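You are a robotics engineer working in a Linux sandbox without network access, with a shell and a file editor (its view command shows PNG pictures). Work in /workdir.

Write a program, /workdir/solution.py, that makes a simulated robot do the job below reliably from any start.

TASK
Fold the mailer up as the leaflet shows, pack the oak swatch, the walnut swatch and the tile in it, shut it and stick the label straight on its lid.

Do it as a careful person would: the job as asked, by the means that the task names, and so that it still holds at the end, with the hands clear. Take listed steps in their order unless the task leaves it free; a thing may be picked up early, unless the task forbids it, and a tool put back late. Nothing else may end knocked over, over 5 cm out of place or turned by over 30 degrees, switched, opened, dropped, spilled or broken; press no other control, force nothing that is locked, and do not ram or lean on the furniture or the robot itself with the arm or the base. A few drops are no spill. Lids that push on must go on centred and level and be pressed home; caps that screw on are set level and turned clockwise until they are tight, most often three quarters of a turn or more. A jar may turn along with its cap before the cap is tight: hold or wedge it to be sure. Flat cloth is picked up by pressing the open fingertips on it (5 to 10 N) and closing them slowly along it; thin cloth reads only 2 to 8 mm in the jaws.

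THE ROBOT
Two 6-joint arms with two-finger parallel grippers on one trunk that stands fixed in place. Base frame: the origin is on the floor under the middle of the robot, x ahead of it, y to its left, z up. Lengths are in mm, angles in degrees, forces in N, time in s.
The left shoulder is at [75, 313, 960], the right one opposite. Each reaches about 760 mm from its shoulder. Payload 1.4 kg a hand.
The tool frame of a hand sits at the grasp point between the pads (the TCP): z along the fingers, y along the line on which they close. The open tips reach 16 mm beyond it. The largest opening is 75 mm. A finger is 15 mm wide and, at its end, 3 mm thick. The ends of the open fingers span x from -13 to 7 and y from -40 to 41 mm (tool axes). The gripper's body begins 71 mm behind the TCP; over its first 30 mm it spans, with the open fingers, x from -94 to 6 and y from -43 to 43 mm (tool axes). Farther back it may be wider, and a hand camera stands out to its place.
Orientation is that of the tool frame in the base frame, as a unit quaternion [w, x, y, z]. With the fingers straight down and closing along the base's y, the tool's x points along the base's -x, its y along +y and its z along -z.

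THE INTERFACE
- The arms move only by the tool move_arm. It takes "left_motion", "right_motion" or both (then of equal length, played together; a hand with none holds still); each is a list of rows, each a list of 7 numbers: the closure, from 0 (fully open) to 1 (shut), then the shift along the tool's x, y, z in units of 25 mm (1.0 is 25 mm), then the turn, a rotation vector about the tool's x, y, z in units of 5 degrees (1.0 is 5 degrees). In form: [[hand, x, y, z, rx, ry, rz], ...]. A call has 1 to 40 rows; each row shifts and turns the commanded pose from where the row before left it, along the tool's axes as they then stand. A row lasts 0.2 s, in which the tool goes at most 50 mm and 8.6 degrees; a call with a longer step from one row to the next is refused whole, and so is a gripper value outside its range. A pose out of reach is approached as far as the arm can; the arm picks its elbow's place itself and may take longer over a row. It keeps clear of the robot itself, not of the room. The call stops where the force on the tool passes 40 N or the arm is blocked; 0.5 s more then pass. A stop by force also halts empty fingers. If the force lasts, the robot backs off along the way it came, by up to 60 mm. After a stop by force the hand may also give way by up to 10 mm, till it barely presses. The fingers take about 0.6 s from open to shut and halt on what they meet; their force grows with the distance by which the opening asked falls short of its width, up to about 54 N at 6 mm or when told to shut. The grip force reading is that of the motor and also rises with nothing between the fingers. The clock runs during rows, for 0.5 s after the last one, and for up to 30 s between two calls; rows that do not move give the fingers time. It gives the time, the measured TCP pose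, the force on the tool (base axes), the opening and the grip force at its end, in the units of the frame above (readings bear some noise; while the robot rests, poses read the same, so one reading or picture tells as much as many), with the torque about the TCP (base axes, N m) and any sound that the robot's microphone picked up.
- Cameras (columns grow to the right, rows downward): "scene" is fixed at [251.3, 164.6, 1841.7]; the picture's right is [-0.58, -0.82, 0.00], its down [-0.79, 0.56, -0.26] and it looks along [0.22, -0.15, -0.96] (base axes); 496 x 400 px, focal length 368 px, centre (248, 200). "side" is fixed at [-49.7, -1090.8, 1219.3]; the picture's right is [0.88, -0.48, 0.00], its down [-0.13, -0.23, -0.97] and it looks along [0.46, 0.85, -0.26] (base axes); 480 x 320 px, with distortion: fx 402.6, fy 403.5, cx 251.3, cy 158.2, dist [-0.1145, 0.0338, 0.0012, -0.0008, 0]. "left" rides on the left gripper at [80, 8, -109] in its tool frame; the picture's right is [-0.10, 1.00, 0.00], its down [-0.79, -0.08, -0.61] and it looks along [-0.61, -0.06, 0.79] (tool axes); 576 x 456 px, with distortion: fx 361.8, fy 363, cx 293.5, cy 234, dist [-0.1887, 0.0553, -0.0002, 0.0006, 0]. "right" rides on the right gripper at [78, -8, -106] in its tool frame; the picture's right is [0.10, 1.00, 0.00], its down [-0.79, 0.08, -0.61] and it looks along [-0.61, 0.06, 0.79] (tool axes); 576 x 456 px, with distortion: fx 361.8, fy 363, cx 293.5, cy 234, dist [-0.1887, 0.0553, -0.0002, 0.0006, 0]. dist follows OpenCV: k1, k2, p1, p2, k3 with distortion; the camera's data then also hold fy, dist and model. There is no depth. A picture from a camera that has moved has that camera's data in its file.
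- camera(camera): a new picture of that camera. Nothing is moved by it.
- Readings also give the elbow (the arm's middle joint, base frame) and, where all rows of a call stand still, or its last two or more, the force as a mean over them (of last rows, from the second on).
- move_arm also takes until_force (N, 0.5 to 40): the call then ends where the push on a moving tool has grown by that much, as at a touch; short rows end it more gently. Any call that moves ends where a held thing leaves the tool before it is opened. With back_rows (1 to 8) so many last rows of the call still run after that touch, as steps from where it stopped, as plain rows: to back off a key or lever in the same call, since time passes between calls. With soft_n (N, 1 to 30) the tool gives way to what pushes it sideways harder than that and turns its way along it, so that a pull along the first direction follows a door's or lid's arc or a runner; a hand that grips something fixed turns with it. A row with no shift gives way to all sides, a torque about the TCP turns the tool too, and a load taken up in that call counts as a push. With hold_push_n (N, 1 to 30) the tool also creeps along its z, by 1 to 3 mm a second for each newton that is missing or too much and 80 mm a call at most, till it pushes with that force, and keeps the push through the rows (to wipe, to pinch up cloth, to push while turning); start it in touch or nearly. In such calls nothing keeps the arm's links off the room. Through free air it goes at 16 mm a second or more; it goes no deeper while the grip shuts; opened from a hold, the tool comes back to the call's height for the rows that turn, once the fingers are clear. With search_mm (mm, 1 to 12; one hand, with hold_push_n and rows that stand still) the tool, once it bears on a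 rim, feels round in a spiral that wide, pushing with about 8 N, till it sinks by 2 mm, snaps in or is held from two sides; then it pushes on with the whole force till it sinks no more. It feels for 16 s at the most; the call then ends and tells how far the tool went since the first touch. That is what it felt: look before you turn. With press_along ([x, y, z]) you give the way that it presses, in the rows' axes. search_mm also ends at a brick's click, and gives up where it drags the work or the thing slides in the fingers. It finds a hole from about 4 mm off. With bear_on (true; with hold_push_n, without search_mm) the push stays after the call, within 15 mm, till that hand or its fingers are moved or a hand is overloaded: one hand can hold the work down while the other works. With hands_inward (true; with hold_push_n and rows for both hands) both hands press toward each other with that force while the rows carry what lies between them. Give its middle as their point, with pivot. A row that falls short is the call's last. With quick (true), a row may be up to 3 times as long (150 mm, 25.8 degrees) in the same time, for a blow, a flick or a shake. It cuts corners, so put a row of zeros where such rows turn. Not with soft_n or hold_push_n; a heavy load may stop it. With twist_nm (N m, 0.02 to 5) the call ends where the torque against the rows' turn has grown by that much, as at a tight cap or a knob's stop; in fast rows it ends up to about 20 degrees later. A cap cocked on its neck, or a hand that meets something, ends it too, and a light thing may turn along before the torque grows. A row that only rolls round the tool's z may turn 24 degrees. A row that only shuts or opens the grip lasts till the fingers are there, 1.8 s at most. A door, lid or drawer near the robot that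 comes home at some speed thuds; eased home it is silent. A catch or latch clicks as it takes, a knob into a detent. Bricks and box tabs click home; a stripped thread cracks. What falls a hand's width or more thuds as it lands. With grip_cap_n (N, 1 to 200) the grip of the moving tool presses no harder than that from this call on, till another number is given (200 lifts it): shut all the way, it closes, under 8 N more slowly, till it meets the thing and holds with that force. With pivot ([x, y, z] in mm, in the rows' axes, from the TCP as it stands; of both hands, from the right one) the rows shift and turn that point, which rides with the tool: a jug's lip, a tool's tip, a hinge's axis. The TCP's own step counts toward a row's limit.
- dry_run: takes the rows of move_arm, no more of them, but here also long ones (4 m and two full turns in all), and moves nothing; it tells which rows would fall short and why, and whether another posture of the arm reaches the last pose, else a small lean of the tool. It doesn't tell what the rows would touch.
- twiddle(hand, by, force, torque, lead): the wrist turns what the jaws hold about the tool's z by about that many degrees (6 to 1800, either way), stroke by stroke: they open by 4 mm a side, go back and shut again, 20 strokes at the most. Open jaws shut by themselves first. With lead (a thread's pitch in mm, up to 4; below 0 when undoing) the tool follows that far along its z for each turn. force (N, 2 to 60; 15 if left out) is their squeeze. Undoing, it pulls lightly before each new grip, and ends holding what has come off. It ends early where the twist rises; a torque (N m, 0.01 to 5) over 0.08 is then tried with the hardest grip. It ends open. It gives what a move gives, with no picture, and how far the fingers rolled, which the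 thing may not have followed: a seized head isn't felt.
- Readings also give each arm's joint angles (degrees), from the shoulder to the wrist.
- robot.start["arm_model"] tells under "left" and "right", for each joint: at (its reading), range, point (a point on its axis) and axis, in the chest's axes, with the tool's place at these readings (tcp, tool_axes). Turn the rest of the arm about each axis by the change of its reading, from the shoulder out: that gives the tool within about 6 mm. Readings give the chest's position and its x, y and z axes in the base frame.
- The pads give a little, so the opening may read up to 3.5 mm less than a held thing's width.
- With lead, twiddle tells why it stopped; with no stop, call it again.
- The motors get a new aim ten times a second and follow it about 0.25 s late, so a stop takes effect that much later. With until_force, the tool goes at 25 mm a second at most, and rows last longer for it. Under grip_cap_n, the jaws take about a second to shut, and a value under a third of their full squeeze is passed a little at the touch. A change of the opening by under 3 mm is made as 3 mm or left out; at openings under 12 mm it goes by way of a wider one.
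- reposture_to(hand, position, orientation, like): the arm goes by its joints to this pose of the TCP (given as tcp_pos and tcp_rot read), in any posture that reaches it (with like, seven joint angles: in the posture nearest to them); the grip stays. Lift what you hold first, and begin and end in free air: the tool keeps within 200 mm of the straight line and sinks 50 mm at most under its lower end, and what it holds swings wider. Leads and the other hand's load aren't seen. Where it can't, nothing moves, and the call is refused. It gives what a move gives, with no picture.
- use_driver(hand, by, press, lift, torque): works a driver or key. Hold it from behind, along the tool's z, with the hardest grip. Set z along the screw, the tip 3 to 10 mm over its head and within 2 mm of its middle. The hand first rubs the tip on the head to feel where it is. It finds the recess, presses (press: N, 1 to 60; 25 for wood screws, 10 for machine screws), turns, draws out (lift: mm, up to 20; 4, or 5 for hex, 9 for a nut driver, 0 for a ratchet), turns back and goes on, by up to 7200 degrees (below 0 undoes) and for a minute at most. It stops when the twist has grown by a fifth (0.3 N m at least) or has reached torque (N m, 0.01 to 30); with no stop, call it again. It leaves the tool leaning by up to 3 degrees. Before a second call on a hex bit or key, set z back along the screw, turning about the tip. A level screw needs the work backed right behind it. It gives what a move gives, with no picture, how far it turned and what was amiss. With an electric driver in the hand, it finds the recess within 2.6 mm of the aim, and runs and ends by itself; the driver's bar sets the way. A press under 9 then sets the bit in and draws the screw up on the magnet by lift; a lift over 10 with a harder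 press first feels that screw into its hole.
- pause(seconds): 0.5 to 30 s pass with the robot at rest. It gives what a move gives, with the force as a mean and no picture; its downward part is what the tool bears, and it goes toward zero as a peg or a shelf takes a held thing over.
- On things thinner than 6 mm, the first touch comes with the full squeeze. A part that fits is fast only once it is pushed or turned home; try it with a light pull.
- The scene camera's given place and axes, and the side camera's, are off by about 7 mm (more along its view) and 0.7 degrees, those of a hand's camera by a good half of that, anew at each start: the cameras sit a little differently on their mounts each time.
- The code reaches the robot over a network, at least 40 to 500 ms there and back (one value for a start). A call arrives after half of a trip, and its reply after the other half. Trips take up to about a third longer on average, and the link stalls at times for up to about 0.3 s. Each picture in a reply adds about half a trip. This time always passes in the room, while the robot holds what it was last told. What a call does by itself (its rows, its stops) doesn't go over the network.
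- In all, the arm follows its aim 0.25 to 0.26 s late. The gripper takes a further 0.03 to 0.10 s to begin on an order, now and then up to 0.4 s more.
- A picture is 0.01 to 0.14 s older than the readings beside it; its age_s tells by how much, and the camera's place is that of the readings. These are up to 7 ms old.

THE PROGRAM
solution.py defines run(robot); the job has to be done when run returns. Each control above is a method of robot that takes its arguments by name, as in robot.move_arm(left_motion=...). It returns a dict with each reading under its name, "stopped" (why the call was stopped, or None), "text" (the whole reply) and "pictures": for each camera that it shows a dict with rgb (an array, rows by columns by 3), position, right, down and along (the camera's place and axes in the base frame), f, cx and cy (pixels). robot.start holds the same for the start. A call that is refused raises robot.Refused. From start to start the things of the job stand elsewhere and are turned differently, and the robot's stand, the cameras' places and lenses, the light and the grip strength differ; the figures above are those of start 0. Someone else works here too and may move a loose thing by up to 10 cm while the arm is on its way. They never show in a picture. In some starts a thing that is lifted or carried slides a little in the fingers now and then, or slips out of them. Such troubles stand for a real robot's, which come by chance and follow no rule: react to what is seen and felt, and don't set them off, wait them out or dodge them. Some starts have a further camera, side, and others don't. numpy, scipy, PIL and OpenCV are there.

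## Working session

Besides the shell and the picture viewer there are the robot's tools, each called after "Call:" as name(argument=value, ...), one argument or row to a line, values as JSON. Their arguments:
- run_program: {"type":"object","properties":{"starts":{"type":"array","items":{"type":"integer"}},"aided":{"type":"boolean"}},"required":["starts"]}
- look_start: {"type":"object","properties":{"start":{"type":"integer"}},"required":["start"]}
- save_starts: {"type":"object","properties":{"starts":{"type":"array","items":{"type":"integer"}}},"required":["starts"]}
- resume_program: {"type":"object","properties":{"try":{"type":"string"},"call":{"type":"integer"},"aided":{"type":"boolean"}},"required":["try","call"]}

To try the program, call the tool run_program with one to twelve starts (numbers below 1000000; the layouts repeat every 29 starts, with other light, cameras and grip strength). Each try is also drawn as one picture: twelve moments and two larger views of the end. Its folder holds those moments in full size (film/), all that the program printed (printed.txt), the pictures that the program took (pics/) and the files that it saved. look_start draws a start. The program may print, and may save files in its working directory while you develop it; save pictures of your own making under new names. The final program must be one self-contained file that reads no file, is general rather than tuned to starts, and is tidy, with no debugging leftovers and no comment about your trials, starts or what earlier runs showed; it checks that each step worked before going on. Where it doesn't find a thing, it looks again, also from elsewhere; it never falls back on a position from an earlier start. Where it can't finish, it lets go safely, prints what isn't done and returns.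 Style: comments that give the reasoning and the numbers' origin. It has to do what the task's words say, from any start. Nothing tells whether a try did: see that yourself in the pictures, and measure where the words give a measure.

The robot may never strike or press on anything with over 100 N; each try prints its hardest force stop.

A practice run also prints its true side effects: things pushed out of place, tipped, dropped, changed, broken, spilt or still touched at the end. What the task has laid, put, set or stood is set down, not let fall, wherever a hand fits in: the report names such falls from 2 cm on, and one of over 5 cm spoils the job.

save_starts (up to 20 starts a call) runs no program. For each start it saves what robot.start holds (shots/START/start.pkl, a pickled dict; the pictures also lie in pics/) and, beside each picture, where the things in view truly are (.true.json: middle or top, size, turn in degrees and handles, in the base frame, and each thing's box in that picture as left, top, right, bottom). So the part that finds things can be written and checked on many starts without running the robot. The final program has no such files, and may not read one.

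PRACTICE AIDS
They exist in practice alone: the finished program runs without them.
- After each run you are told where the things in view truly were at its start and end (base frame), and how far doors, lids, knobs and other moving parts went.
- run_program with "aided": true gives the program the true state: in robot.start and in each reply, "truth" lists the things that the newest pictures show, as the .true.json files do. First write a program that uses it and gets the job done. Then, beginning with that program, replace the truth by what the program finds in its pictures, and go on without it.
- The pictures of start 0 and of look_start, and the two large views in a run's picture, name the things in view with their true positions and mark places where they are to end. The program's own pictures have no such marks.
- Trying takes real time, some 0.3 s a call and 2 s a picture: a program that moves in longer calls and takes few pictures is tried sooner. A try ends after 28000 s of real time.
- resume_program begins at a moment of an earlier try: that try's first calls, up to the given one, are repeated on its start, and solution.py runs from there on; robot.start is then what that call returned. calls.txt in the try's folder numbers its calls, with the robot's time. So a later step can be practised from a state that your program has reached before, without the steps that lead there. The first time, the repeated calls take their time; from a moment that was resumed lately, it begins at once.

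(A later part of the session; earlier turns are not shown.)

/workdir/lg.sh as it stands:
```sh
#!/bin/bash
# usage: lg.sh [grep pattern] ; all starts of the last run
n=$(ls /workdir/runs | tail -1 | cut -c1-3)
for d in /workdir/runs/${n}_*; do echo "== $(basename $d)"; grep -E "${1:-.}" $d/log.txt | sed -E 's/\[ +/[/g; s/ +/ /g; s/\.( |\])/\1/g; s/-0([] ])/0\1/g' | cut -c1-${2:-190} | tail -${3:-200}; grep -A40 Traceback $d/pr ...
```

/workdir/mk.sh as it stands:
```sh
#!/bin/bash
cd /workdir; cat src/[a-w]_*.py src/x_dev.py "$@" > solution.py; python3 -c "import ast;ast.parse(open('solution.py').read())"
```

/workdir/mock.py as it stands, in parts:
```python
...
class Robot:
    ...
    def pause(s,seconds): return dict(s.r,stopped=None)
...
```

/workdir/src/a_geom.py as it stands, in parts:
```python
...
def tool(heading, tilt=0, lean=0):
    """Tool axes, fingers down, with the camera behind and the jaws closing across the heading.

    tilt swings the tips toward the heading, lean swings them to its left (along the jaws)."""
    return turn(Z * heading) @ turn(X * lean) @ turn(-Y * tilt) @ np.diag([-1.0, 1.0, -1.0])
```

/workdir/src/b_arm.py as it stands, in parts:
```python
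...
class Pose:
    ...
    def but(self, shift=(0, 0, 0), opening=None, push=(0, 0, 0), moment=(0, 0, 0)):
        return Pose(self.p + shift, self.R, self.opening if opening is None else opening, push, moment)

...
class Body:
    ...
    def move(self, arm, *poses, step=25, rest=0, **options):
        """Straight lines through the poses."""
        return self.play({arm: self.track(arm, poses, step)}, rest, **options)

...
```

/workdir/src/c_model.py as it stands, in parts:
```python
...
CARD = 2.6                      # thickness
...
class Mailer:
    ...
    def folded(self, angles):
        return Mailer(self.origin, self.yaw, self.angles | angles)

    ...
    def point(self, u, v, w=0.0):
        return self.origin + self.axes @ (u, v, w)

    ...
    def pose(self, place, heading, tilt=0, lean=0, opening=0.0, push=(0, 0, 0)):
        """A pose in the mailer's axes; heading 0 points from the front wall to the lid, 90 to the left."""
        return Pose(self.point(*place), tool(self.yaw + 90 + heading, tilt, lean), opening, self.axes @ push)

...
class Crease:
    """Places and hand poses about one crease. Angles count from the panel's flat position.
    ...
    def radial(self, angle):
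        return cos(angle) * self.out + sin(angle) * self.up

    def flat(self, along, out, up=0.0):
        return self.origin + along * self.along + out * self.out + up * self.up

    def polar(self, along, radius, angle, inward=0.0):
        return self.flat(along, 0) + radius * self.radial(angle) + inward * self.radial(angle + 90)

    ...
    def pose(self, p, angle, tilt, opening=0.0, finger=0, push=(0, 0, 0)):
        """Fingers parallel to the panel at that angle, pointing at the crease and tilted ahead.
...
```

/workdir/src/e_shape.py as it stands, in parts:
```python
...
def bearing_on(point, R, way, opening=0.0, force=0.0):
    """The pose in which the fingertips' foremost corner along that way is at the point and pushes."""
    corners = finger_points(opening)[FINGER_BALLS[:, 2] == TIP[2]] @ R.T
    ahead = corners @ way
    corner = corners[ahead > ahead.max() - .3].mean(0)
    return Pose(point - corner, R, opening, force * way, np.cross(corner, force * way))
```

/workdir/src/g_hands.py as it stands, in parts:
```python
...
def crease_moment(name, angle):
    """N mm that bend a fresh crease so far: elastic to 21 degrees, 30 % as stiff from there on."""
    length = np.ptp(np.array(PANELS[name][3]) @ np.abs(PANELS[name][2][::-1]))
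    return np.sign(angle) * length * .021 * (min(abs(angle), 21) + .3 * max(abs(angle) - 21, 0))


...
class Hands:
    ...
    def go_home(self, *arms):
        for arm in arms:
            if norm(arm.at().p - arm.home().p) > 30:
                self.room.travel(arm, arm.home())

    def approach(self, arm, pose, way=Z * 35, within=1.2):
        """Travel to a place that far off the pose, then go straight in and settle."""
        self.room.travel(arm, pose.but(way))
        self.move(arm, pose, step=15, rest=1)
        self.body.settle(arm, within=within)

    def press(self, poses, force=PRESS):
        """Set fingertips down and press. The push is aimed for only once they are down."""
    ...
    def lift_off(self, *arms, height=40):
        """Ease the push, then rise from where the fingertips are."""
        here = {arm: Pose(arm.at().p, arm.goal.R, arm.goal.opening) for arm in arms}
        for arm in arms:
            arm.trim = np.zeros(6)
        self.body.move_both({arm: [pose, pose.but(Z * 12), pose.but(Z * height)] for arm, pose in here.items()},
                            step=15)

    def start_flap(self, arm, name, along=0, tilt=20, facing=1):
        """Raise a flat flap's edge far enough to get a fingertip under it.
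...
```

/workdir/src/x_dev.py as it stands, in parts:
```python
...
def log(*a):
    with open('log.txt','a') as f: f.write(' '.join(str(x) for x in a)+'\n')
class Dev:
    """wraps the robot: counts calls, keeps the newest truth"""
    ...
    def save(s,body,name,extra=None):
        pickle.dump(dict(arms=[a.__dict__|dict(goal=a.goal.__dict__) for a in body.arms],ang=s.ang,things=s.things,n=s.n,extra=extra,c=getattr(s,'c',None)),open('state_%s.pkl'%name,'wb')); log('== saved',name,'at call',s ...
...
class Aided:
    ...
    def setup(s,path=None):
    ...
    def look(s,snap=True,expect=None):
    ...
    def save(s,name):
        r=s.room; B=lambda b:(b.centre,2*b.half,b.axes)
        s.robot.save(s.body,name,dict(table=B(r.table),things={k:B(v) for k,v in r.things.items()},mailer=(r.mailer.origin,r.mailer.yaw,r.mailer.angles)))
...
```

Call:
resume_program(
  try="034_start0",
  call=70,
  aided=true,
)

```text
start 0: the program ran to its end; ended at 227 s after 72 calls; force stops 0; side effects: none; picture: runs/035_start0/film.png
truly, at the start (base frame, mm): mailer middle [438.0, -3.0, 741.0], turned -88.0 degrees; oak swatch middle [640.0, 194.0, 748.0], turned 129.0 degrees; mailer inside top [442.0, -2.0, 743.0], turned -88.0 degrees; walnut swatch middle [683.0, 360.0, 748.0], turned 10.0 degrees; tile middle [446.0, 298.0, 748.0], turned 61.0 degrees; label middle [642.0, -330.0, 815.0], turned -105.0 degrees; mailer front wall middle [350.0, -5.0, 741.0], turned to -0.0 degrees (shut 90.0, open 0.0); mailer right front ear middle [355.0, -120.0, 741.0], turned to -0.0 degrees (shut 90.0, open 0.0); mailer left front ear middle [348.0, 110.0, 741.0], turned to -0.0 degrees (shut 90.0, open 0.0); mailer right outer wall middle [442.0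, -127.0, 741.0], turned to -0.0 degrees (shut 90.0, open 0.0); mailer right wall top middle [443.0, -162.0, 741.0], turned to 0.0 degrees (shut 90.0, open 0.0); mailer right inner wall middle [444.0, -197.0, 741.0], turned to 0.0 degrees (shut 90.0, open 0.0); mailer left outer wall middle [434.0, 122.0, 741.0], turned to -0.0 degrees (shut 90.0, open 0.0); mailer back wall middle [526.0, 0.0, 741.0], turned to -0.0 degrees (shut 90.0, open 0.0); mailer right back ear middle [528.0, -115.0, 741.0], turned to 0.0 degrees (shut 90.0, open 0.0); mailer left wall top middle [433.0, 157.0, 741.0], turned to 0.0 degrees (shut 90.0, open 0.0)
truly, at the end (base frame, mm): mailer middle [412.0, 35.0, 741.0], turned -5.0 degrees; oak swatch middle [585.0, 346.0, 748.0], turned -175.0 degrees; mailer inside top [413.0, 39.0, 743.0], turned -5.0 degrees; walnut swatch middle [683.0, 360.0, 748.0], turned 10.0 degrees; tile middle [512.0, 419.0, 748.0], turned 13.0 degrees; label middle [642.0, -330.0, 815.0], turned -105.0 degrees; mailer tuck flap middle [427.0, 210.0, 890.0], turned to 5.8 degrees (shut 90.0, open 0.0); mailer left lid wing middle [317.0, 156.0, 837.0], turned to 0.5 degrees (shut 90.0, open 0.0); mailer lid middle [422.0, 147.0, 837.0], turned to -40.3 degrees (shut 90.0, open 0.0); mailer left back ear middle [306.0, 117.0, 769.0], turned to -24.7 degrees (shut 90.0, open 0.0); mailer back wall middle [418.0, 98.0, 773.0], turned to 78.3 degrees (shut 90.0, open 0.0); mailer right lid wing middle [527.0, 139.0, 837.0], turned to 0.4 degrees (shut 90.0, open 0.0); mailer left front ear middle [291.0, -42.0, 742.0], turned to 0.1 degrees (shut 90.0, open 0.0); mailer front wall middle [405.0, -52.0, 742.0], turned to 0.1 degrees (shut 90.0, open 0.0); mailer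 left wall top middle [253.0, 48.0, 741.0], turned to 0.5 degrees (shut 90.0, open 0.0); mailer left inner wall middle [219.0, 51.0, 741.0], turned to -0.0 degrees (shut 90.0, open 0.0)
truly, parts that move: mailer front wall turns from 90 (shut) to 0 (open) degrees: -0 at the start, -0 to 0.7 on the way, 0.1 at the end; mailer right front ear turns from 90 (shut) to 0 (open) degrees: -0 at the start, -0 to 0.3 on the way, 0.3 at the end; mailer left front ear turns from 90 (shut) to 0 (open) degrees: -0 at the start, -0 to 0.2 on the way, 0.1 at the end; mailer right outer wall turns from 90 (shut) to 0 (open) degrees: -0 at the start, -0.1 to 0.1 on the way, 0 at the end; mailer right wall top turns from 90 (shut) to 0 (open) degrees: 0 at the start, 0 to 1.1 on the way, 0.3 at the end; mailer right inner wall turns from 90 (shut) to 0 (open) degrees: 0 at the start, 0 to 0 on the way, -0 at the end; mailer left outer wall turns from 90 (shut) to 0 (open) degrees: -0 at the start, -0.4 to -0 on the way, -0.4 at the end; mailer back wall turns from 90 (shut) to 0 (open) degrees: -0 at the start, -0.1 to 154.2 on the way, 78.3 at the end
```

```bash
cd /workdir && ./lg.sh && cat src/h_move.py
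```

```text
== 035_start0
#73 approach l [-7 -84 10] e[-13 1 0] F[3 -3 0] o75 | 413 35 742 y-4 t0
#77 settled l [7 -84 9] e[1 1 -1] F[2 -1 0] o75 | 413 35 742 y-4 t0
#78 start_flap l [6 -84 8] e[0 1 4] F[0 -1 20] o75 | 413 35 741 y-4 t0
#79 start_flap l [6 -74 28] e[0 -2 2] F[0 1 -1] o74 | 413 35 741 y-4 t0
#80 start_flap l [7 -72 57] e[0 0 1] F[0 -1 -2] o74 | 413 35 742 y-4 t0
look | 413 35 742 y-4 t0
#84 press l [-6 26 10] e[-13 2 -2] F[0 0 0] o0 | 413 35 742 y-4 t0
#86 settled l [8 25 12] e[2 0 0] F[-1 0 1] o0 | 413 35 742 y-4 t0
#87 press l [4 25 7] e[-3 0 1] F[-1 0 20] o0 | 413 35 741 y-4 t0
#89 approach r [12 -112 15] e[6 0 -2] F[0 0 1] o45 | 413 35 741 y-4 t0
#92 settled r [6 -112 17] e[-1 0 0] F[0 0 -1] o45 | 413 35 741 y-4 t0
#93 fold_front r [7 -85 21] e[1 1 5] F[-1 -2 0] o45 | 413 35 741 y-4 t0
#94 fold_front r [-5 -10 28] e[-11 -2 -6] F[-1 0 1] o21 | 413 35 741 y-4 t0
#97 settled r [7 -9 33] e[0 -1 -1] F[-2 0 1] o21 | 413 35 741 y-4 t0
#98 fold_front r [9 -62 93] e[2 0 -8] F[0 1 -1] o30 | 413 35 741 y-4 t0
#99 lift_off l [-10 28 41] e[-13 3 -6] F[0 1 -1] o0 | 411 34 741 y-4 t0
look | 411 34 741 y-4 t0
== saved front at call 102 t 159.5
#104 approach l [-5 252 11] e[-12 0 1] F[-1 0 1] o75 | 411 34 741 y-4 t0
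#108 settled l [7 252 10] e[1 0 0] F[-1 0 0] o75 | 411 34 741 y-4 t0
#109 start_flap l [3 252 5] e[-3 0 1] F[-2 -1 21] o75 | 411 34 742 y-4 t0
#110 start_flap l [2 243 28] e[-4 3 2] F[-5 3 4] o75 tuck=20 | 411 36 742 y-4 t0
#111 start_flap l [6 239 51] e[0 -1 -5] F[-1 0 0] o75 tuck=20 | 411 35 742 y-4 t0
look tuck=20 | 411 35 742 y-4 t0
#114 press r [7 -49 10] e[7 1 -1] F[-3 -2 1] o36 tuck=20 | 411 35 742 y-4 t0
#116 settled r [-1 -51 8] e[-1 -1 -3] F[1 0 1] o36 tuck=20 | 411 35 742 y-4 t0
#117 press r [0 -51 6] e[0 -1 1] F[-2 -2 19] o36 tuck=20 | 411 35 741 y-5 t0
#119 approach l [-5 288 20] e[-12 2 0] F[0 -1 1] o40 tuck=20 | 411 35 741 y-5 t0
#123 settled l [7 286 19] e[0 -1 -1] F[0 0 -2] o40 tuck=20 | 411 35 741 y-5 t0
#124 fold_back l [6 258 19] e[0 -1 1] F[0 0 -2] o40 tuck=20 | 411 35 741 y-5 t0
#125 fold_back l [8 231 110] e[1 2 -7] F[0 1 -2] o40 B=15 lid=11 tuck=23 | 411 35 742 y-5 t0
#126 fold_back l [16 204 93] e[9 14 -2] F[0 5 0] o40 B=16 lid=15 tuck=23 | 412 35 741 y-5 t0
#130 settled l [3 186 91] e[-4 -4 -3] F[-1 0 -1] o40 B=21 lid=13 tuck=20 | 411 35 741 y-5 t0
#131 fold_back l [2 189 89] e[-4 -1 -5] F[-1 1 0] o2 B=30 lid=6 tuck=-2 | 412 35 742 y-5 t0
#132 fold_back l [2 43 127] e[-5 0 7] F[3 7 11] o2 B=143 LBe=-17 lid=-77 tuck=-4 | 413 35 741 y-5 t0
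#136 settled l [3 38 117] e[-4 -4 -4] F[-2 5 10] o2 B=154 LBe=-55 lid=-89 tuck=-2 | 413 34 741 y-5 t0
#137 fold_back l [3 129 131] e[-4 1 -3] F[1 0 0] o2 B=88 LBe~-55 lid=-42 | 412 35 741 y-5 t0
#138 fold_back l [-30 188 187] e[-6 0 -6] F[3 1 0] o40 B=79 LBe~-55 lid=-40 tuck=6 | 412 35 741 y-5 t0
#139 lift_off r [2 -51 77] e[2 0 -9] F[2 1 -1] o36 B=78 LBe=-25 lid=-40 tuck=6 | 412 35 741 y-5 t0
look B=78 RBe~-25 LBe=-25 lid=-40 tuck=6 | 412 35 741 y-5 t0
== saved back at call 142 t 226.9
00:44

# ---------------------------------------------------------------- making room

SAMPLES = ("oak swatch", "walnut swatch", "tile")
STROKE = vec(100, 100, 32)          # the most that one stroke shifts and turns the blank
GRIP_SPOTS = np.array([(u, v, CARD) for u in range(-210, 211, 30) for v in range(-90, 271, 30)
                       if PANEL_MAP[v + 116:v + 145, u + 226:u + 255].min() >= 0])


def strokes_between(a, b):
    return max(norm((b.origin - a.origin)[:2]) / STROKE[0], abs(b.yaw - a.yaw) / STROKE[2])


def stations(route, per_stroke=4):
    """Places of the mailer along a route."""
    places = []
    for a, b in zip(route, route[1:]):
        count = int(np.ceil(per_stroke * strokes_between(a, b))) + 1
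        places += [a.toward(b, (i + 1) / count) for i in range(count)]
    return places


def footprint(places):
    return np.vstack([place.origin + RIM_PLACE[::3] @ place.axes.T + Z * 8 for place in places])


class Mover(Hands):
    """Sets samples aside and slides the flat blank to where both hands can work on it."""

    def route(self, goal):
        """The shortest way for the blank that keeps it on the table and off the feeder and the leaflet."""
        room, start = self.room, self.mailer
        fixed = [box for name, box in room.things.items() if name not in SAMPLES]

        def clearance(places):
            rim = footprint(places)
            # The blank's weight centres 45 mm behind the middle of its floor.
            return min([box.distance(rim).min() for box in fixed]
                       + [place.point(0, 45)[0] - room.edge - 20 for place in places])

        short = wrap(goal.yaw - start.yaw)
        routes = []
        for swivel in (short, short - 360 * np.sign(short))[:1 + (abs(short) > 130)]:
            end = Mailer(goal.origin, start.yaw + swivel)
            routes += [[start, end]]
            routes += [[start, Mailer((x, y, goal.origin[2]), start.yaw + share * swivel), end]
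                       for x in np.linspace(max(room.edge + 50, 340), min(room.edge + 200, 520), 5)
                       for y in range(-70, 180, 40) for share in (0, .25, .5, .75, 1)]
        routes.sort(key=lambda route: sum(map(strokes_between, route, route[1:])) + .2 * len(route))
        enough, best = min(25, clearance([start]) - 1, clearance([goal]) - 1), (-np.inf, None)
        for route in routes:
            best = max(best, (clearance(stations(route)), route), key=lambda each: each[0])
            if best[0] >= enough:
                break
        return best[1]

    def pressing(self, arm, spot, places):
        """Poses of shut fingers that ride on a spot of the blank through those places."""
        points = [place.point(*spot) for place in places]
        R = tool(arm.outward(np.mean(points, 0))[0] * .7, max(reaching(arm, p) for p in points))
        return [bearing_on(p, R, -Z) for p in points]

    def grip_spots(self, places):
        """Where both hands can press on the blank all through a stroke, well apart; None if nowhere."""
        paths = np.array([place.origin + GRIP_SPOTS @ place.axes.T for place in places])
        usable = (paths[..., 0] > max(self.room.edge + 25, 300)).all(0)
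        far = [np.linalg.norm((paths - arm.shoulder)[..., :2], axis=-1).max(0) for arm in self.body.arms]
        fit = [np.where(usable & (r < 590), -.4 * np.maximum(r - 450, 0)
                        - np.maximum(360 - paths[..., 0].min(0), 0), -np.inf) for r in far]
        apart = (paths[:, :, None, 1] - paths[:, None, :, 1]).min(0)
        score = np.where(apart > 140, fit[0][:, None] + fit[1] - np.abs(apart - 250) / 2, -np.inf)
        for flat in np.argsort(-score, axis=None)[:25]:
            i, j = np.unravel_index(flat, score.shape)
            if not np.isfinite(score[i, j]):
                break
            poses = {arm: self.pressing(arm, GRIP_SPOTS[k], places) for arm, k in zip(self.body.arms, (i, j))}
            boxes = self.room.things | {"table": self.room.table}
            if all(self.room.margin(arm, [pose, pose.but(Z * 40), self.dragging(pose, poses[arm])], ("table",),
                                    other, boxes) > 12
                   for arm in poses for pose, other in zip(poses[arm], poses[self.body.other(arm)])):
                return poses
        return None

    @staticmethod
    def dragging(pose, path):
        way = path[-1].p - path[0].p
        return pose.but(push=(PRESS - 3) * (FRICTION * way / max(norm(way), 8) - Z))

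    def slide_once(self, goal):
        """One stroke along the route: pressing fingertips grip the card a little better than the table does."""
        start, after = self.route(goal)[:2]
        whole = 1 / max(strokes_between(start, after), 1)
        for share in (whole, whole * .6, whole * .3):
            poses = self.grip_spots([start.toward(after, share * t) for t in (0, .5, 1)])
            if poses:
                break
        else:
            raise Trouble("the hands find no hold on the blank")
        self.press({arm: path[0] for arm, path in poses.items()}, PRESS - 3)
        self.body.move_both({arm: [self.dragging(pose, path) for pose in path] for arm, path in poses.items()},
                            step=12, rest=1)
        self.body.settle(*poses, within=5, rounds=2, ignoring=Z, most=15)
        self.lift_off(*poses)

    def sample_grasp(self, name, tidy=False):
        """The best grasp across the sample's width, or None. One that is not tidy may be askew or off centre."""
        box, arm, found = self.room.things[name], self.left, []
        out, _ = arm.outward(box.centre)
        along = out + wrap(box.yaw - out, 180)
        for heading in (along, along - 180 * np.sign(along - out)):
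            for skew in (0,) if tidy else (0, 12, 24, 34):
                for tilt in (25, 31, 37) if tidy else (25, 31, 37, 43, 15, 5):
                    for back in (0,) if tidy else (0, 12, 22):
                        cost = skew + back + abs(tilt - 25) / 2 + abs(heading - out) / 10
                        place = box.centre - back * turn(Z * heading)[:, 0] - Z * (SAMPLE[2] / 2 - 3.5)
                        R = tool(heading - skew * np.sign(heading - out), tilt)
                        found.append((cost, Pose(place + Z * TIP_HALF * sin(tilt), R, 72 if skew else 66)))
        for _, pose in sorted(found, key=lambda each: each[0]):
            if self.room.margin(arm, [pose, pose.but(Z * 28)], (name, "table") + tuple(NAMES)) > 4:
                return pose
        return None

    def take_sample(self, name, pose):
        arm = self.left
        self.approach(arm, pose, Z * 28, within=1.5)
        self.move(arm, pose.but(opening=25), rest=4, grip_cap_n=10)
        self.move(arm, pose.but(opening=0), rest=1, grip_cap_n=200)
        if not SAMPLE[1] - 6 < arm.opening < 66:
            self.move(arm, pose.but(), pose.but(Z * 28), step=15)
            return False
        return True

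    def set_down(self, pose, opening):
        """Lower what the left hand holds until the ground bears it, and let go."""
        arm = self.left
        self.move(arm, pose.but(Z * 6, 0), step=15, rest=1)
        self.body.settle(arm, within=1.5)
        self.move(arm, pose.but(opening=0, push=-Z * 3), step=4, rest=1)
        self.move(arm, pose.but(opening=opening), rest=2)

    def parking_place(self, name, busy):
        """The nearest free spot at which the left hand can take the sample up again with ease."""
        room, arm, box = self.room, self.left, self.room.things[name]
        others = [room.things[other].centre for other in SAMPLES if other != name and other in room.things]
        spots = np.array([(x, y, box.centre[2]) for x in np.arange(max(room.edge + 60, 350), 620, 15)
                          for y in np.arange(250, room.table.centre[1] + room.table.half[1] - 60, 15)])
        spots = spots[np.linalg.norm((spots - arm.shoulder)[:, :2], axis=1) < 570]
        free = np.linalg.norm(spots[:, None] - busy, axis=2).min(1) > 62
        for other in others:
            free &= np.linalg.norm(spots - other, axis=1) > 90
        return sorted(spots[free], key=lambda spot: norm(spot - box.centre))

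    def park(self, name, busy):
        """Carry a sample aside, low over the table, and leave it pointing away from the shoulder."""
        room, arm, box = self.room, self.left, self.room.things[name]
        grasp = self.sample_grasp(name)
        if grasp is None:
            raise Trouble("the %s is out of reach" % name)
        heading = bearing(grasp.R[:, 1]) - 90
        boxes = {key: each for key, each in room.obstacles().items() if key != name}
        for spot in self.parking_place(name, busy)[:60]:
            swivel = wrap(arm.outward(spot)[0] - heading)
            way = [grasp.swung(box.centre, Z * swivel * t).but((spot - box.centre) * t + Z * 28, 0)
                   for t in np.linspace(0, 1, 5)]
            end = way[-1].but(-Z * 28, 60)
            if room.margin(arm, way + [end], ("table",), boxes=boxes) > 6:
                break
        else:
            raise Trouble("there is no room to set the %s aside" % name)
        if self.take_sample(name, grasp):
            self.body.move(arm, *way, step=20)
            self.set_down(end, 60)
            self.move(arm, end.but(Z * 28), step=15)
            room.things[name] = Box(spot, SAMPLE, turn(Z * (heading + swivel)))
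```

View /workdir/runs/035_start0/film.png

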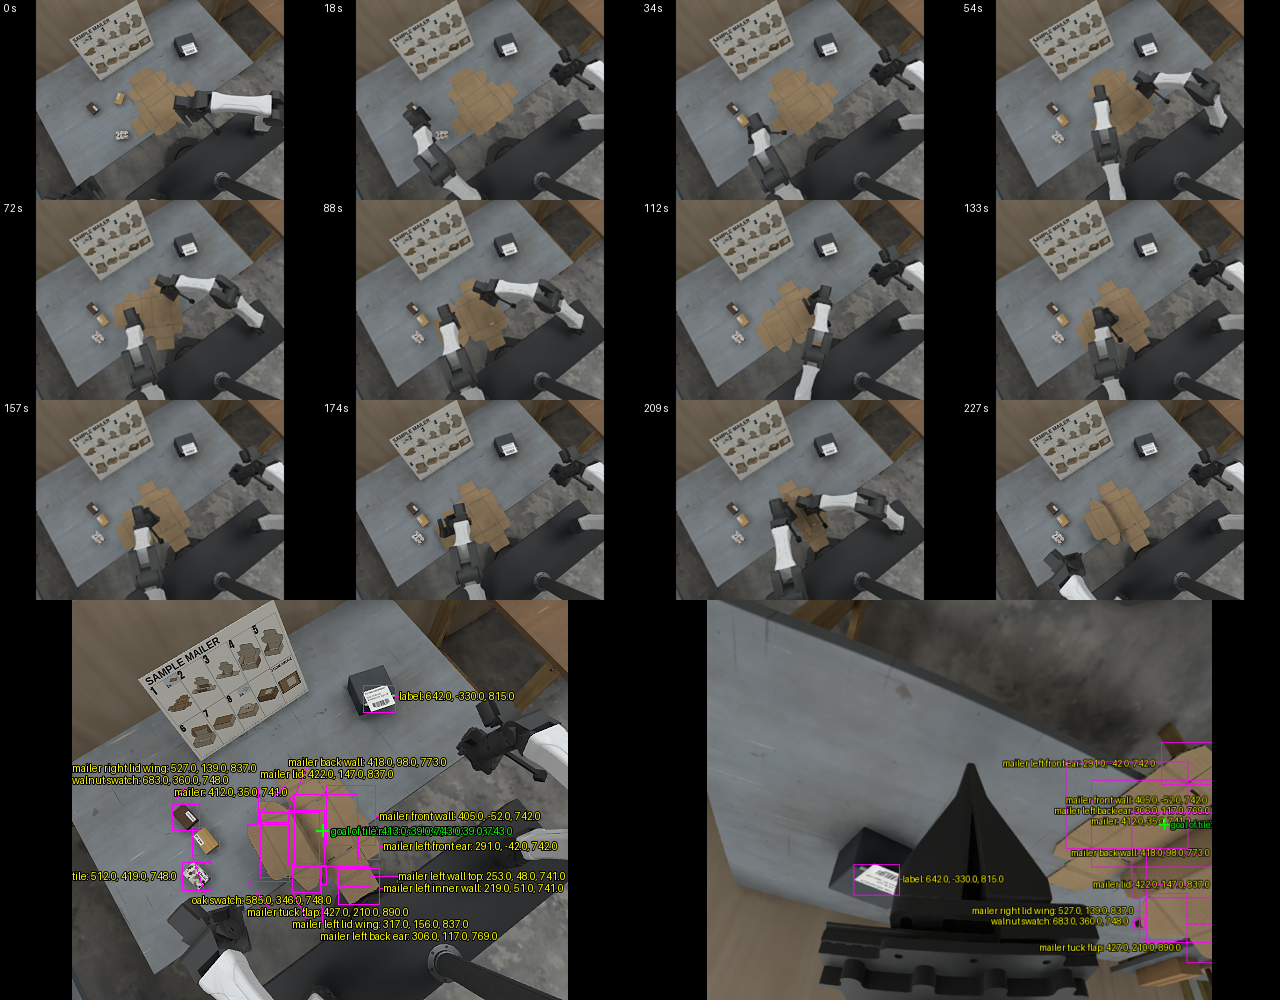

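```bash
cd /workdir && for d in runs/*; do if [ -f $d/log.txt ]; then echo "$d $(grep -oE '(^| )(F|B|RFe|LFe|RBe|LBe|Ro|Lo|Ri|Li|lid|tuck|Rw|Lw)=-?[0-9]+' $d/log.txt | tr -d ' ' | awk -F= '{ if ($2!=last[$1]) {s[$1]=s[$1]" "$2; last[$1]=$2; if ($2>m[$1]) m[$1]=$2} } END {for (k in s) if (m[k]>60) printf "%s:%s | ", k, s[k]}' | cut -c1-400)"; fi; done | awk 'NF>1'
```

```text
runs/011_start0 Ro: 7 2 -0 10 18 13 37 16 54 27 85 51 118 74 123 85 | 
runs/025_start0 F: 16 18 38 35 43 45 62 80 81 104 109 113 123 128 73 | 
runs/028_start0 F: 35 13 17 54 84 | 
runs/030_start0 F: 34 13 14 86 89 124 141 99 75 | 
runs/035_start0 B: 15 16 21 30 143 154 88 79 78 | 
```

```bash
cd /workdir && cat runs/030_start0/log.txt | sed -E 's/\[ +/[/g; s/ +/ /g' | cut -c1-200; echo; cat runs/025_start0/log.txt | sed -E 's/\[ +/[/g; s/ +/ /g' | cut -c1-200 | tail -22; echo;  cat runs/011_start0/log.txt | sed -E 's/\[ +/[/g; s/ +/ /g' | cut -c1-200 | tail -30
```

```text
#7 grip op64.7 g9.9 l [-41.4 -84.5 5.2] e [-2.3 -1.4 -0. ] F [-0. -1. 16.] | 437 -3 742 y-88 t0
#8 top op59.7 g8.3 l [-39.6 -80.3 27.3] e [-0.5 -5.2 3.7] F [-0. -3. 26.] F=34 | 437 -3 741 y-88 t0
#10 lifted op74.8 g0.1 l [-38.5 -84.8 40.9] e [1.6 -3.3 -3.8] F [1. 3. -2.] F=13 | 439 -4 742 y-88 t0
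== saved lifted at call 10 t 16.2
#14 under op29.8 g0.1 l [-42.1 -91.2 14.6] e [-3. -1.4 -0.1] F [-0. -2. 2.] F=13 | 446 -4 741 y-89 t0
#15 shut op6.8 g5.7 l [-42. -90.9 14.2] e [-2.9 -1.1 -0.5] F [0. -0. 0.] F=14 | 456 -4 742 y-89 t1
#16 up op2.3 g47.1 l [-38.3 -25.1 57.8] e [0.8 13.1 8.3] F [-2. -1. 2.] F=86 | 474 -8 742 y-88 t0
== saved pinched at call 17 t 30.1
#23 carried op2.1 g46.5 l [-46.1 -60.1 58.9] e [1.4 -1. 1.1] F [2. -2. 3.] F=89 | 406 -44 742 y2 t1
[-46.1 57.7 86.4]
#24 a125 op2.1 g46.6 l [-43. -28.6 48.4] e [-2.8 -5.1 -0. ] F [0. 2. 6.] F=124 | 405 -46 741 y2 t0
#25 a155 op2.9 g51.0 l [-43.9 -12. 42. ] e [-3.7 -7.6 16.4] F [1. -2. 6.] F=141 B=6 RFe=-8 LFe=-8 Ro=-1 Lo=-2 | 404 -47 748 y1 t6
#26 back op2.0 g46.2 l [-41. -64.1 58.5] e [-0.7 -12.6 -0.1] F [-1. 2. 2.] F=99 RFe=-1 LFe=-1 Lo=-2 | 409 -59 742 y3 t0
#29 off op0.0 g42.1 l [-121.3 417.3 185.5] e [0.2 -2.4 -0.4] F [-3. -2. -1.] F=75 RFe=-1 LFe=-1 Lo=-2 tuck=1 | 408 -53 741 y1 t0
== saved front at call 29 t 50.9

#46 hold l [-56.1 12.5 7.9] e [-1.1 -2.5 4.1] F [-1. -1. 29.] F=16 | 473 -2 741 y-89 t0
#48 pre r [53.6 -111.4 17.5] e [-0.3 -1.1 0.2] F [0. -1. 1.] F=16 | 473 -2 741 y-89 t0
#52 under r [54.1 -87.2 16.5] e [0.1 -0.9 -0.8] F [0. -0. -1.] F=18 | 473 -2 741 y-89 t0
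#53 a20 r [54.4 -79.1 34.1] e [0.5 3.4 4. ] F [1. -3. -2.] F=38 | 473 -2 741 y-89 t0
#56 f[-1.9 3.2 -1.7] r [54.3 -80.7 31.4] e [0.3 1.7 1.3] F [-0. -1. 2.] F=35 | 473 -2 741 y-89 t0
#57 a40 r [54.3 -75.8 38.2] e [0.4 -1. -5.9] F [-0. -3. -3.] F=43 | 473 -2 741 y-89 t0
#60 f[0.5 1.4 3.4] r [55. -76.9 42.5] e [1. -2.1 -1.7] F [0. 0. -2.] F=45 | 473 -2 741 y-89 t0
#61 a60 r [55.4 -62.9 53.1] e [1.5 -1.2 0.1] F [0. -5. -3.] F=62 | 473 -2 741 y-89 t0
#61 f[-0.3 3.2 1.6] r [55.4 -62.9 53.1] e [1.5 -1.2 0.1] F [0. -5. -3.] F=62 | 473 -2 741 y-89 t0
#62 a80 r [55.5 -46.3 55.8] e [1.6 -1.5 0.7] F [-0. -5. -1.] F=80 | 473 -2 741 y-89 t0
#63 f[-0.9 4.8 -1.2] r [55.3 -45.4 56.2] e [1.3 -0.7 1.1] F [1. -3. 0.] F=81 | 474 -2 741 y-89 t0
#64 a100 r [54.9 -24.1 53. ] e [1. 3.4 1.5] F [1. -5. 1.] F=104 | 474 -2 741 y-89 t0
#66 f[-0.5 2.6 -2. ] r [53.7 -26.2 51.5] e [-0.3 1.3 0. ] F [1. -2. 1.] F=104 | 474 -2 741 y-89 t0
#67 a115 r [53.4 -22.3 46.8] e [-0.5 -6.4 -1.4] F [-1. -3. 3.] F=109 | 474 -2 741 y-89 t0
#70 f[0.1 2.8 -1.8] r [53.8 -19.3 46.3] e [-0.1 -3.3 -1.9] F [-2. -1. 1.] F=113 | 474 -2 741 y-89 t0
#71 a130 r [53.4 -12. 42.2] e [-0.6 -6.4 0.2] F [0. -3. 4.] F=123 | 474 -2 741 y-89 t0
#74 f[0.2 2.3 -3.4] r [53.3 -8.7 40.4] e [-0.7 -3. -1.6] F [-1. 0. 4.] F=128 | 474 -2 741 y-89 t0
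== saved b at call 75 t 105.9
#77 off r [53.4 -61.7 51.3] e [-0.5 -0.1 -1.7] F [-1. 2. -1.] F=73 | 474 -2 741 y-89 t0
#79 20 s later r [53.4 -61.7 51.3] e [-0.5 -0.1 -1.7] F [-1. 2. -1.] F=73 | 474 -2 741 y-89 t0
== saved c at call 79 t 130.2

 l tip [432.8 41. 741.3] err [30.6 -21. 35.5] F [-0.5 0.4 12.1] op 0.0 B=0 F=0 LBe=0 LFe=0 Li=-0 Lo=0 Lt=-0 RFe=0 Ri=-0 Ro=0 | M [438.0, -3.0, 741.0] -88.0 0
(238, -2) r tip [442.9 -242.7 740.7] err [1.6 -1.6 2.7] F [0.7 0.7 2.2] op 75.0 B=0 F=0 LBe=0 LFe=0 Lo=0 Lt=-0 RFe=0 Ri=-0 Ro=0 Rt=-0 | M [438.0, -3.0, 741.0] -88.0 0
(212, -1) r tip [440. -224.7 740.8] err [-0.4 -9.6 1.8] F [-2.3 -2. -0.2] op 75.0 B=0 F=0 LBe=0 LFe=0 Lo=0 Lt=-0 RFe=0 Ri=-0 Ro=0 Rt=-0 | M [438.0, -3.0, 741.0] -88.0 0
(195, 40) r tip [439.4 -217.7 776. ] err [-0.4 -19.6 -4. ] F [-0.5 -3.6 -0.4] op 75.0 B=0 F=0 LBe=0 LFe=0 Lo=0 Lt=-0 RFe=0 Ri=8.2 Ro=7.4 Rt=8.8 | M [438.0, -3.0, 741.0] -88.0 0
(185, 48) r tip [439.3 -212.2 785.5] err [-0.1 -24.2 -2.5] F [0.3 -4.9 0.3] op 75.0 B=0 F=0 LBe=0 LFe=0 Lo=0 Lt=-0 RFe=0 Ri=12.8 Ro=7.7 Rt=13.3 | M [438.0, -2.0, 741.0] -88.0 0
(175, 50) r tip [438.7 -203.5 791.2] err [-0.4 -25.4 1.2] F [-0.9 -4.4 1.9] op 75.0 B=0 F=0 LBe=0 LFe=0 Lo=0 Lt=-0 RFe=0 Ri=16.9 Ro=2.1 Rt=28.2 | M [438.0, -2.0, 741.0] -88.0 0
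(165, 50) r tip [438.7 -197.3 793.8] err [-0. -29.3 3.8] F [-0.7 -5.8 2.7] op 75.0 B=0 F=0 LBe=0 LFe=0 Lo=0 Lt=-0 RFe=0 Ri=17.7 Ro=-0 Rt=36.3 | M [438.0, -2.0, 741.0] -88.0 0
away r tip [443.1 -254.1 773.7] err [1.4 -1.1 3.7] F [0.4 -0.8 0.7] op 75.0 B=0 F=0 LBe=0 LFe=0 Lo=0 Lt=-0 RFe=0 Ri=3.8 Ro=0.1 Rt=13.9 | M [438.0, -2.0, 741.0] -88.0 0
in r tip [444. -210.4 745.5] err [4. -7.3 1.5] F [1.8 -1.1 2.6] op 75.0 B=0 F=0 LBe=0 LFe=0 Lo=0 Lt=-0 RFe=0 Ri=4.3 Ro=0.1 Rt=14.4 | M [438.0, -2.0, 741.0] -88.0 0
in r tip [438.9 -158. 745.4] err [0.8 -9.9 -4.6] F [-2.7 -1.5 0.5] op 75.0 B=0 F=0 LFe=0 Lo=0 Lt=-0 RBe=0 RFe=0 Ri=11 Ro=10.6 Rt=27.2 | M [438.0, -2.0, 741.0] -88.0 0
top30 r tip [437.9 -150.7 755.4] err [0.2 -13. -8.6] F [0.9 -2.5 -1. ] op 75.0 B=0 F=0 LFe=0 Lo=0 Lt=-0 RBe=0 RFe=0 Ri=8.8 Ro=18.7 Rt=24.5 | M [438.0, -2.0, 741.0] -88.0 0
 back r tip [438.1 -153.1 748.5] err [0.2 -9.7 0.1] F [-0.8 -1.2 0.6] op 75.0 B=0 F=0 LFe=0 Lo=0 Lt=-0 RBe=-0 RFe=0 Ri=11.2 Ro=13 Rt=27.7 | M [438.0, -2.0, 741.0] -88.0 0
top60 r tip [437.6 -139.9 773.6] err [0.5 -19.8 -8. ] F [-0.4 -4.5 0. ] op 75.0 B=0 F=0 LFe=0 Lo=0 Lt=-0 RBe=0 RFe=0 Ri=2 Ro=37.2 Rt=14.3 | M [438.0, -2.0, 741.0] -88.0 0
 back r tip [438.1 -151.8 751.9] err [0.2 -8.5 3.6] F [0. -1.6 2.6] op 75.0 B=0 F=0 LFe=0 Lo=0 Lt=-0 RBe=0 RFe=0 Ri=10.4 Ro=16 Rt=25.8 | M [438.0, -2.0, 741.0] -88.0 0
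top90 r tip [438.3 -125. 785.9] err [2.1 -28.9 -2.1] F [-1. -7.4 3.6] op 75.0 B=0 F=0 LFe=0 Lo=0 Lt=-0 RBe=0 RFe=0 Ri=-2.3 Ro=54 Rt=3 | M [438.0, -2.0, 741.0] -88.0 0
 back r tip [439.4 -146.6 763.8] err [1.6 -7. 3.5] F [-0.2 -1.4 2.4] op 75.0 B=0 F=0 LFe=0 Lo=0 Lt=-0 RBe=0 RFe=0 Ri=6.2 Ro=27.6 Rt=18.3 | M [438.0, -2.0, 741.0] -88.0 0
top110 r tip [439.4 -97.9 793.6] err [3.7 -18.2 8.5] F [0.4 -4.3 5.5] op 75.0 B=0 F=0 LBe=0 LFe=0 Lo=0 Lt=-0 RFe=0 Ri=-13.2 Ro=85.9 Rt=-24.7 | M [438.0, -1.0, 741.0] -88.0 0
 back r tip [441. -133.8 780.1] err [3.6 -3.8 6.1] F [-0.4 -1.7 2.5] op 75.0 B=0 F=0 LFe=0 Lo=0 Lt=-0 RBe=0 RFe=0 Ri=-1.2 Ro=51.1 Rt=-2.8 | M [439.0, -1.0, 741.0] -88.0 0
top130 r tip [436.3 -75.6 780.5] err [1.1 -10.3 3.8] F [-2.1 -3.7 2.5] op 75.0 B=0 F=0 LBe=0 LFe=0 Lo=0 Lt=-0 RFe=0 Ri=-4.1 Ro=118.5 Rt=-9.3 | M [439.0, -1.0, 741.0] -88.0 0
 back r tip [438.5 -117.9 782.5] err [1.5 -1.5 -1. ] F [1.4 1.1 -0.9] op 75.0 B=0 F=0 LBe=0 LFe=0 Lo=0 Lt=-0 RFe=0 Ri=-0.2 Ro=74.9 Rt=-1.4 | M [439.0, -1.0, 741.0] -88.0 0
top150 r tip [435. -72. 778.3] err [0.2 -17.4 14.3] F [-2.5 -9. 6.6] op 74.8 B=0 F=0 LBe=0 LFe=0 Lo=0 Lt=-0 RFe=0 Ri=-7.1 Ro=123.7 Rt=-14.5 | M [439.0, -1.0, 741.0] -88.0 0
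 back r tip [436.1 -100.6 783.9] err [-0.3 -0.3 -3.9] F [1.7 0.6 -0.5] op 75.0 B=0 F=0 LBe=0 LFe=0 Lo=0 Lt=-0 RFe=0 Ri=-0.8 Ro=85.5 Rt=-2.4 | M [439.0, -1.0, 741.0] -88.0 0
B=0 F=0 LBe=0 LFe=0 Lo=0 Lt=-0 RFe=0 Ri=-0.8 Ro=85.4 Rt=-2.3 | M [439.0, -1.0, 741.0] -88.0 0
B=0 F=0 LBe=0 LFe=0 Lo=0 Lt=-0 RFe=0 Ri=-0.8 Ro=85.2 Rt=-2.3 | M [439.0, -1.0, 741.0] -88.0 0
```

```bash
cd /workdir && cat > e22.py <<'EOF'
class J(Aided,Folder): pass
def run(robot):
    j=J(Dev(robot)); j.setup('034_start0/state_sideways.pkl'); L,R=j.body.arms; room=j.room; self=j
    j.go_home(R); j.start_flap(L,'front',22,25); j.go_home(L); j.look(expect=j.mailer.folded({'front':13})); j.save('fs')
    mailer, arm = self.mailer, self.right
    crease = Crease(mailer, "front")
    def finger(angle, force=0.0, radius=48):
        opening = np.interp(angle, (40, 90), (45, 20))
        return crease.pose(crease.polar(0, radius, angle, -CARD / 2), 60, 20, opening, -1, force * crease.radial(angle + 90))
    self.press({self.left: bearing_on(mailer.point(0, 26, CARD), tool(mailer.yaw, 20, -35), -Z)})
    self.approach(arm, crease.pose(crease.flat(0, 74, 2), 60, 20, 45, -1), Z * 25)
    self.move(arm, finger(3), step=6)
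    a0=15
    for to,hold in ((90,0),(90,15),(115,0),(115,15),(132,0),(132,15),(150,0),(150,15)):
        log('--- to',to,'hold',hold)
        self.move(arm, *[finger(angle, crease_moment("front", angle) / 48) for angle in np.linspace(a0, to, 10)], step=8, rest=1)
        if hold:
            j.robot.pause(seconds=hold); self.move(arm,arm.goal)
        a0=.68*(to-21)-25
        self.move(arm, *[finger(angle) for angle in np.linspace(to - 10, a0, 6)], step=12,rest=2)
    self.move(arm, finger(a0).but(Z * 45), step=12)
    self.lift_off(self.left); j.look()
EOF
./mk.sh e22.py && python3 mock.py runs/034_start0/state_sideways.pkl | grep -E '!!|Error|Trouble' | head
```

```text
(no output)
```

Call:
resume_program(
  try="034_start0",
  call=70,
  aided=true,
)

```text
start 0: the program ran to its end; ended at 254 s after 48 calls; force stops 0; side effects: none; picture: runs/036_start0/film.png
truly, at the start (base frame, mm): mailer middle [438.0, -3.0, 741.0], turned -88.0 degrees; oak swatch middle [640.0, 194.0, 748.0], turned 129.0 degrees; mailer inside top [442.0, -2.0, 743.0], turned -88.0 degrees; walnut swatch middle [683.0, 360.0, 748.0], turned 10.0 degrees; tile middle [446.0, 298.0, 748.0], turned 61.0 degrees; label middle [642.0, -330.0, 815.0], turned -105.0 degrees; mailer front wall middle [350.0, -5.0, 741.0], turned to -0.0 degrees (shut 90.0, open 0.0); mailer right front ear middle [355.0, -120.0, 741.0], turned to -0.0 degrees (shut 90.0, open 0.0); mailer left front ear middle [348.0, 110.0, 741.0], turned to -0.0 degrees (shut 90.0, open 0.0); mailer right outer wall middle [442.0, -127.0, 741.0], turned to -0.0 degrees (shut 90.0, open 0.0); mailer right wall top middle [443.0, -162.0, 741.0], turned to 0.0 degrees (shut 90.0, open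 0.0); mailer right inner wall middle [444.0, -197.0, 741.0], turned to 0.0 degrees (shut 90.0, open 0.0); mailer left outer wall middle [434.0, 122.0, 741.0], turned to -0.0 degrees (shut 90.0, open 0.0); mailer back wall middle [526.0, 0.0, 741.0], turned to -0.0 degrees (shut 90.0, open 0.0); mailer right back ear middle [528.0, -115.0, 741.0], turned to 0.0 degrees (shut 90.0, open 0.0); mailer left wall top middle [433.0, 157.0, 741.0], turned to 0.0 degrees (shut 90.0, open 0.0)
truly, at the end (base frame, mm): mailer middle [413.0, 34.0, 741.0], turned -4.0 degrees; oak swatch middle [585.0, 346.0, 748.0], turned -175.0 degrees; mailer inside top [413.0, 38.0, 743.0], turned -4.0 degrees; walnut swatch middle [683.0, 360.0, 748.0], turned 10.0 degrees; tile middle [512.0, 419.0, 748.0], turned 13.0 degrees; label middle [642.0, -330.0, 815.0], turned -105.0 degrees; mailer back wall middle [419.0, 122.0, 742.0], turned to 0.0 degrees (shut 90.0, open 0.0); mailer front wall middle [407.0, -45.0, 763.0], turned to 42.3 degrees (shut 90.0, open 0.0); mailer left back ear middle [304.0, 129.0, 742.0], turned to 0.5 degrees (shut 90.0, open 0.0); mailer left outer wall middle [288.0, 43.0, 741.0], turned to -0.2 degrees (shut 90.0, open 0.0); mailer left front ear middle [292.0, -36.0, 762.0], turned to 0.1 degrees (shut 90.0, open 0.0); mailer right front ear middle [522.0, -53.0, 762.0], turned to 0.2 degrees (shut 90.0, open 0.0); mailer lid middle [426.0, 208.0, 742.0], turned to -0.1 degrees (shut 90.0, open 0.0); mailer right back ear middle [534.0, 112.0, 742.0], turned to 0.3 degrees (shut 90.0, open 0.0); mailer right outer wall middle [537.0, 25.0, 742.0], turned to 0.0 degrees (shut 90.0, open 0.0); mailer left wall top middle [253.0, 46.0, 741.0], turned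 to 0.4 degrees (shut 90.0, open 0.0)
truly, parts that move: mailer front wall turns from 90 (shut) to 0 (open) degrees: -0 at the start, -0 to 106.6 on the way, 42.3 at the end; mailer right front ear turns from 90 (shut) to 0 (open) degrees: -0 at the start, -0 to 0.3 on the way, 0.2 at the end; mailer left front ear turns from 90 (shut) to 0 (open) degrees: -0 at the start, -0 to 0.1 on the way, 0.1 at the end; mailer right outer wall turns from 90 (shut) to 0 (open) degrees: -0 at the start, -0 to -0 on the way, 0 at the end; mailer right wall top turns from 90 (shut) to 0 (open) degrees: 0 at the start, 0 to 0.3 on the way, 0.3 at the end; mailer right inner wall turns from 90 (shut) to 0 (open) degrees: 0 at the start, 0 to 0 on the way, -0 at the end; mailer left outer wall turns from 90 (shut) to 0 (open) degrees: -0 at the start, -0.2 to -0 on the way, -0.2 at the end; mailer back wall turns from 90 (shut) to 0 (open) degrees: -0 at the start, -0.1 to 0.1 on the way, 0 at the end
```

```bash
cd /workdir && ./lg.sh . 130
```

```text
== 036_start0
#73 approach l [15 -84 8] e[-13 1 -2] F[0 0 0] o75 | 413 35 742 y-4 t0
#75 settled l [29 -85 10] e[1 0 -1] F[-1 1 1] o75 | 413 35 742 y-4 t0
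#76 start_flap l [28 -86 8] e[0 0 4] F[0 0 22] o75 | 413 35 741 y-4 t0
#77 start_flap l [30 -76 28] e[2 -3 2] F[0 0 -1] o75 F=17 | 413 35 742 y-4 t0
#78 start_flap l [29 -72 51] e[1 1 -5] F[1 -1 -1] o75 F=17 | 413 35 742 y-4 t0
look F=17 | 413 35 742 y-4 t0
== saved fs at call 80 t 123.3
#82 press l [-6 28 10] e[-12 3 -2] F[0 -1 0] o0 F=17 | 413 35 742 y-4 t0
#84 settled l [7 25 12] e[0 0 -1] F[-1 0 -1] o0 F=17 | 413 35 742 y-4 t0
#85 press l [4 24 7] e[-3 -1 1] F[-1 2 20] o0 F=17 | 413 35 741 y-4 t0
#87 approach r [13 -111 16] e[6 1 -1] F[-1 0 0] o45 F=17 | 413 35 741 y-4 t0
#90 settled r [7 -113 17] e[0 -1 0] F[0 0 -1] o45 F=17 | 413 35 741 y-4 t0
#91 run r [9 -89 20] e[2 -3 4] F[-2 -1 1] o45 F=16 | 413 35 741 y-4 t0
--- to 90 hold 0
#92 run r [6 -61 55] e[-1 -10 -1] F[-2 -5 0] o20 F=74 | 413 35 741 y-4 t0
#93 run r [8 -82 38] e[2 1 7] F[0 1 1] o46 F=35 | 413 35 741 y-4 t0
--- to 90 hold 15
#94 run r [4 -58 56] e[-3 -8 0] F[-1 -5 -1] o21 F=76 | 413 35 741 y-4 t0
#96 run r [3 -58 56] e[-3 -7 -1] F[0 -3 0] o21 F=77 | 413 35 741 y-4 t0
#97 run r [8 -82 38] e[1 1 6] F[0 1 1] o46 F=44 | 413 35 741 y-4 t0
--- to 115 hold 0
#98 run r [3 -28 59] e[-3 2 6] F[0 -4 2] o20 F=107 | 413 35 741 y-4 t0
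#99 run r [7 -75 50] e[1 1 6] F[0 0 0] o45 F=53 | 413 35 741 y-4 t0
--- to 115 hold 15
#100 run r [2 -20 62] e[-4 10 9] F[-1 -1 0] o20 F=53 | 413 35 741 y-4 t0
#102 run r [2 -19 61] e[-5 10 9] F[-1 1 0] o20 F=53 | 413 35 741 y-4 t0
#103 run r [7 -72 51] e[0 4 7] F[0 2 1] o45 F=42 | 413 35 741 y-4 t0
--- to 132 hold 0
#104 run r [-2 -11 48] e[-8 6 3] F[-2 -2 -1] o20 F=42 | 413 35 741 y-4 t0
#105 run r [4 -72 50] e[-2 0 1] F[1 2 -1] o40 F=42 | 413 35 741 y-4 t0
--- to 132 hold 15
#106 run r [-1 -12 47] e[-7 6 2] F[-2 -2 1] o22 F=42 | 413 35 741 y-4 t0
#108 run r [-1 -12 47] e[-7 6 2] F[-1 0 0] o22 F=42 | 413 35 741 y-4 t0
#109 run r [5 -72 51] e[-1 0 2] F[1 1 -1] o40 F=42 | 413 35 741 y-4 t0
--- to 150 hold 0
#110 run r [-4 -11 28] e[-10 -3 -6] F[-4 -4 2] o20 F=42 | 413 35 741 y-4 t0
#111 run r [5 -67 54] e[-2 -1 0] F[0 0 -1] o34 F=42 | 413 35 741 y-4 t0
--- to 150 hold 15
#112 run r [-3 -11 28] e[-10 -3 -6] F[-2 -2 0] o20 F=42 | 413 35 741 y-4 t0
#114 run r [-3 -10 28] e[-10 -2 -6] F[-1 -1 0] o20 F=42 | 414 35 741 y-4 t0
#115 run r [4 -67 55] e[-2 0 1] F[2 2 -1] o34 F=42 | 414 35 741 y-4 t0
#116 run r [3 -67 98] e[-3 -1 -1] F[0 1 -1] o34 F=42 | 414 35 741 y-4 t0
#117 lift_off l [-8 26 40] e[-13 3 -8] F[-1 1 -2] o0 F=42 | 413 34 741 y-4 t0
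look F=42 | 413 34 741 y-4 t0
00:47
```

```bash
cd /workdir && cat > e22.py <<'EOF'
class J(Aided,Folder): pass
def run(robot):
    j=J(Dev(robot)); j.setup('036_start0/state_fs.pkl'); L,R=j.body.arms; room=j.room; self=j
    mailer, arm = self.mailer, self.right
    crease = Crease(mailer, "front")
    def finger(angle, force=0.0, radius=40):
        opening = np.interp(angle, (40, 90), (45, 20))
        return crease.pose(crease.polar(25, radius, angle, -CARD / 2), 60, 20, opening, -1, force * crease.radial(angle + 90))
    self.press({self.left: bearing_on(mailer.point(0, 26, CARD), tool(mailer.yaw, 20, -35), -Z)})
    self.approach(arm, crease.pose(crease.flat(25, 74, 2), 60, 20, 45, -1), Z * 25)
    self.move(arm, finger(3,radius=48), step=6)
    a0=15
    for to,hold in ((120,0),(120,0),(120,3),(120,8),(120,20),(120,30),(120,60),(138,0),(138,15),(138,30)):
        log('--- to',to,'hold',hold,'t',j.robot.t)
        self.move(arm, *[finger(angle, crease_moment("front", angle) / 40) for angle in np.linspace(a0, to, 10)], step=8, rest=1)
        if hold:
            for k in range(int(np.ceil(hold/30))): j.robot.pause(seconds=min(hold,30))
        a0=50
        self.move(arm, *[finger(angle) for angle in np.linspace(to - 10, a0, 6)], step=12,rest=2)
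    self.move(arm, finger(a0).but(Z * 45), step=12)
    self.lift_off(self.left); j.look()
EOF
./mk.sh e22.py && python3 mock.py runs/036_start0/state_fs.pkl | grep -E '!!|Error|Trouble' | head
```

```text
(no output)
```

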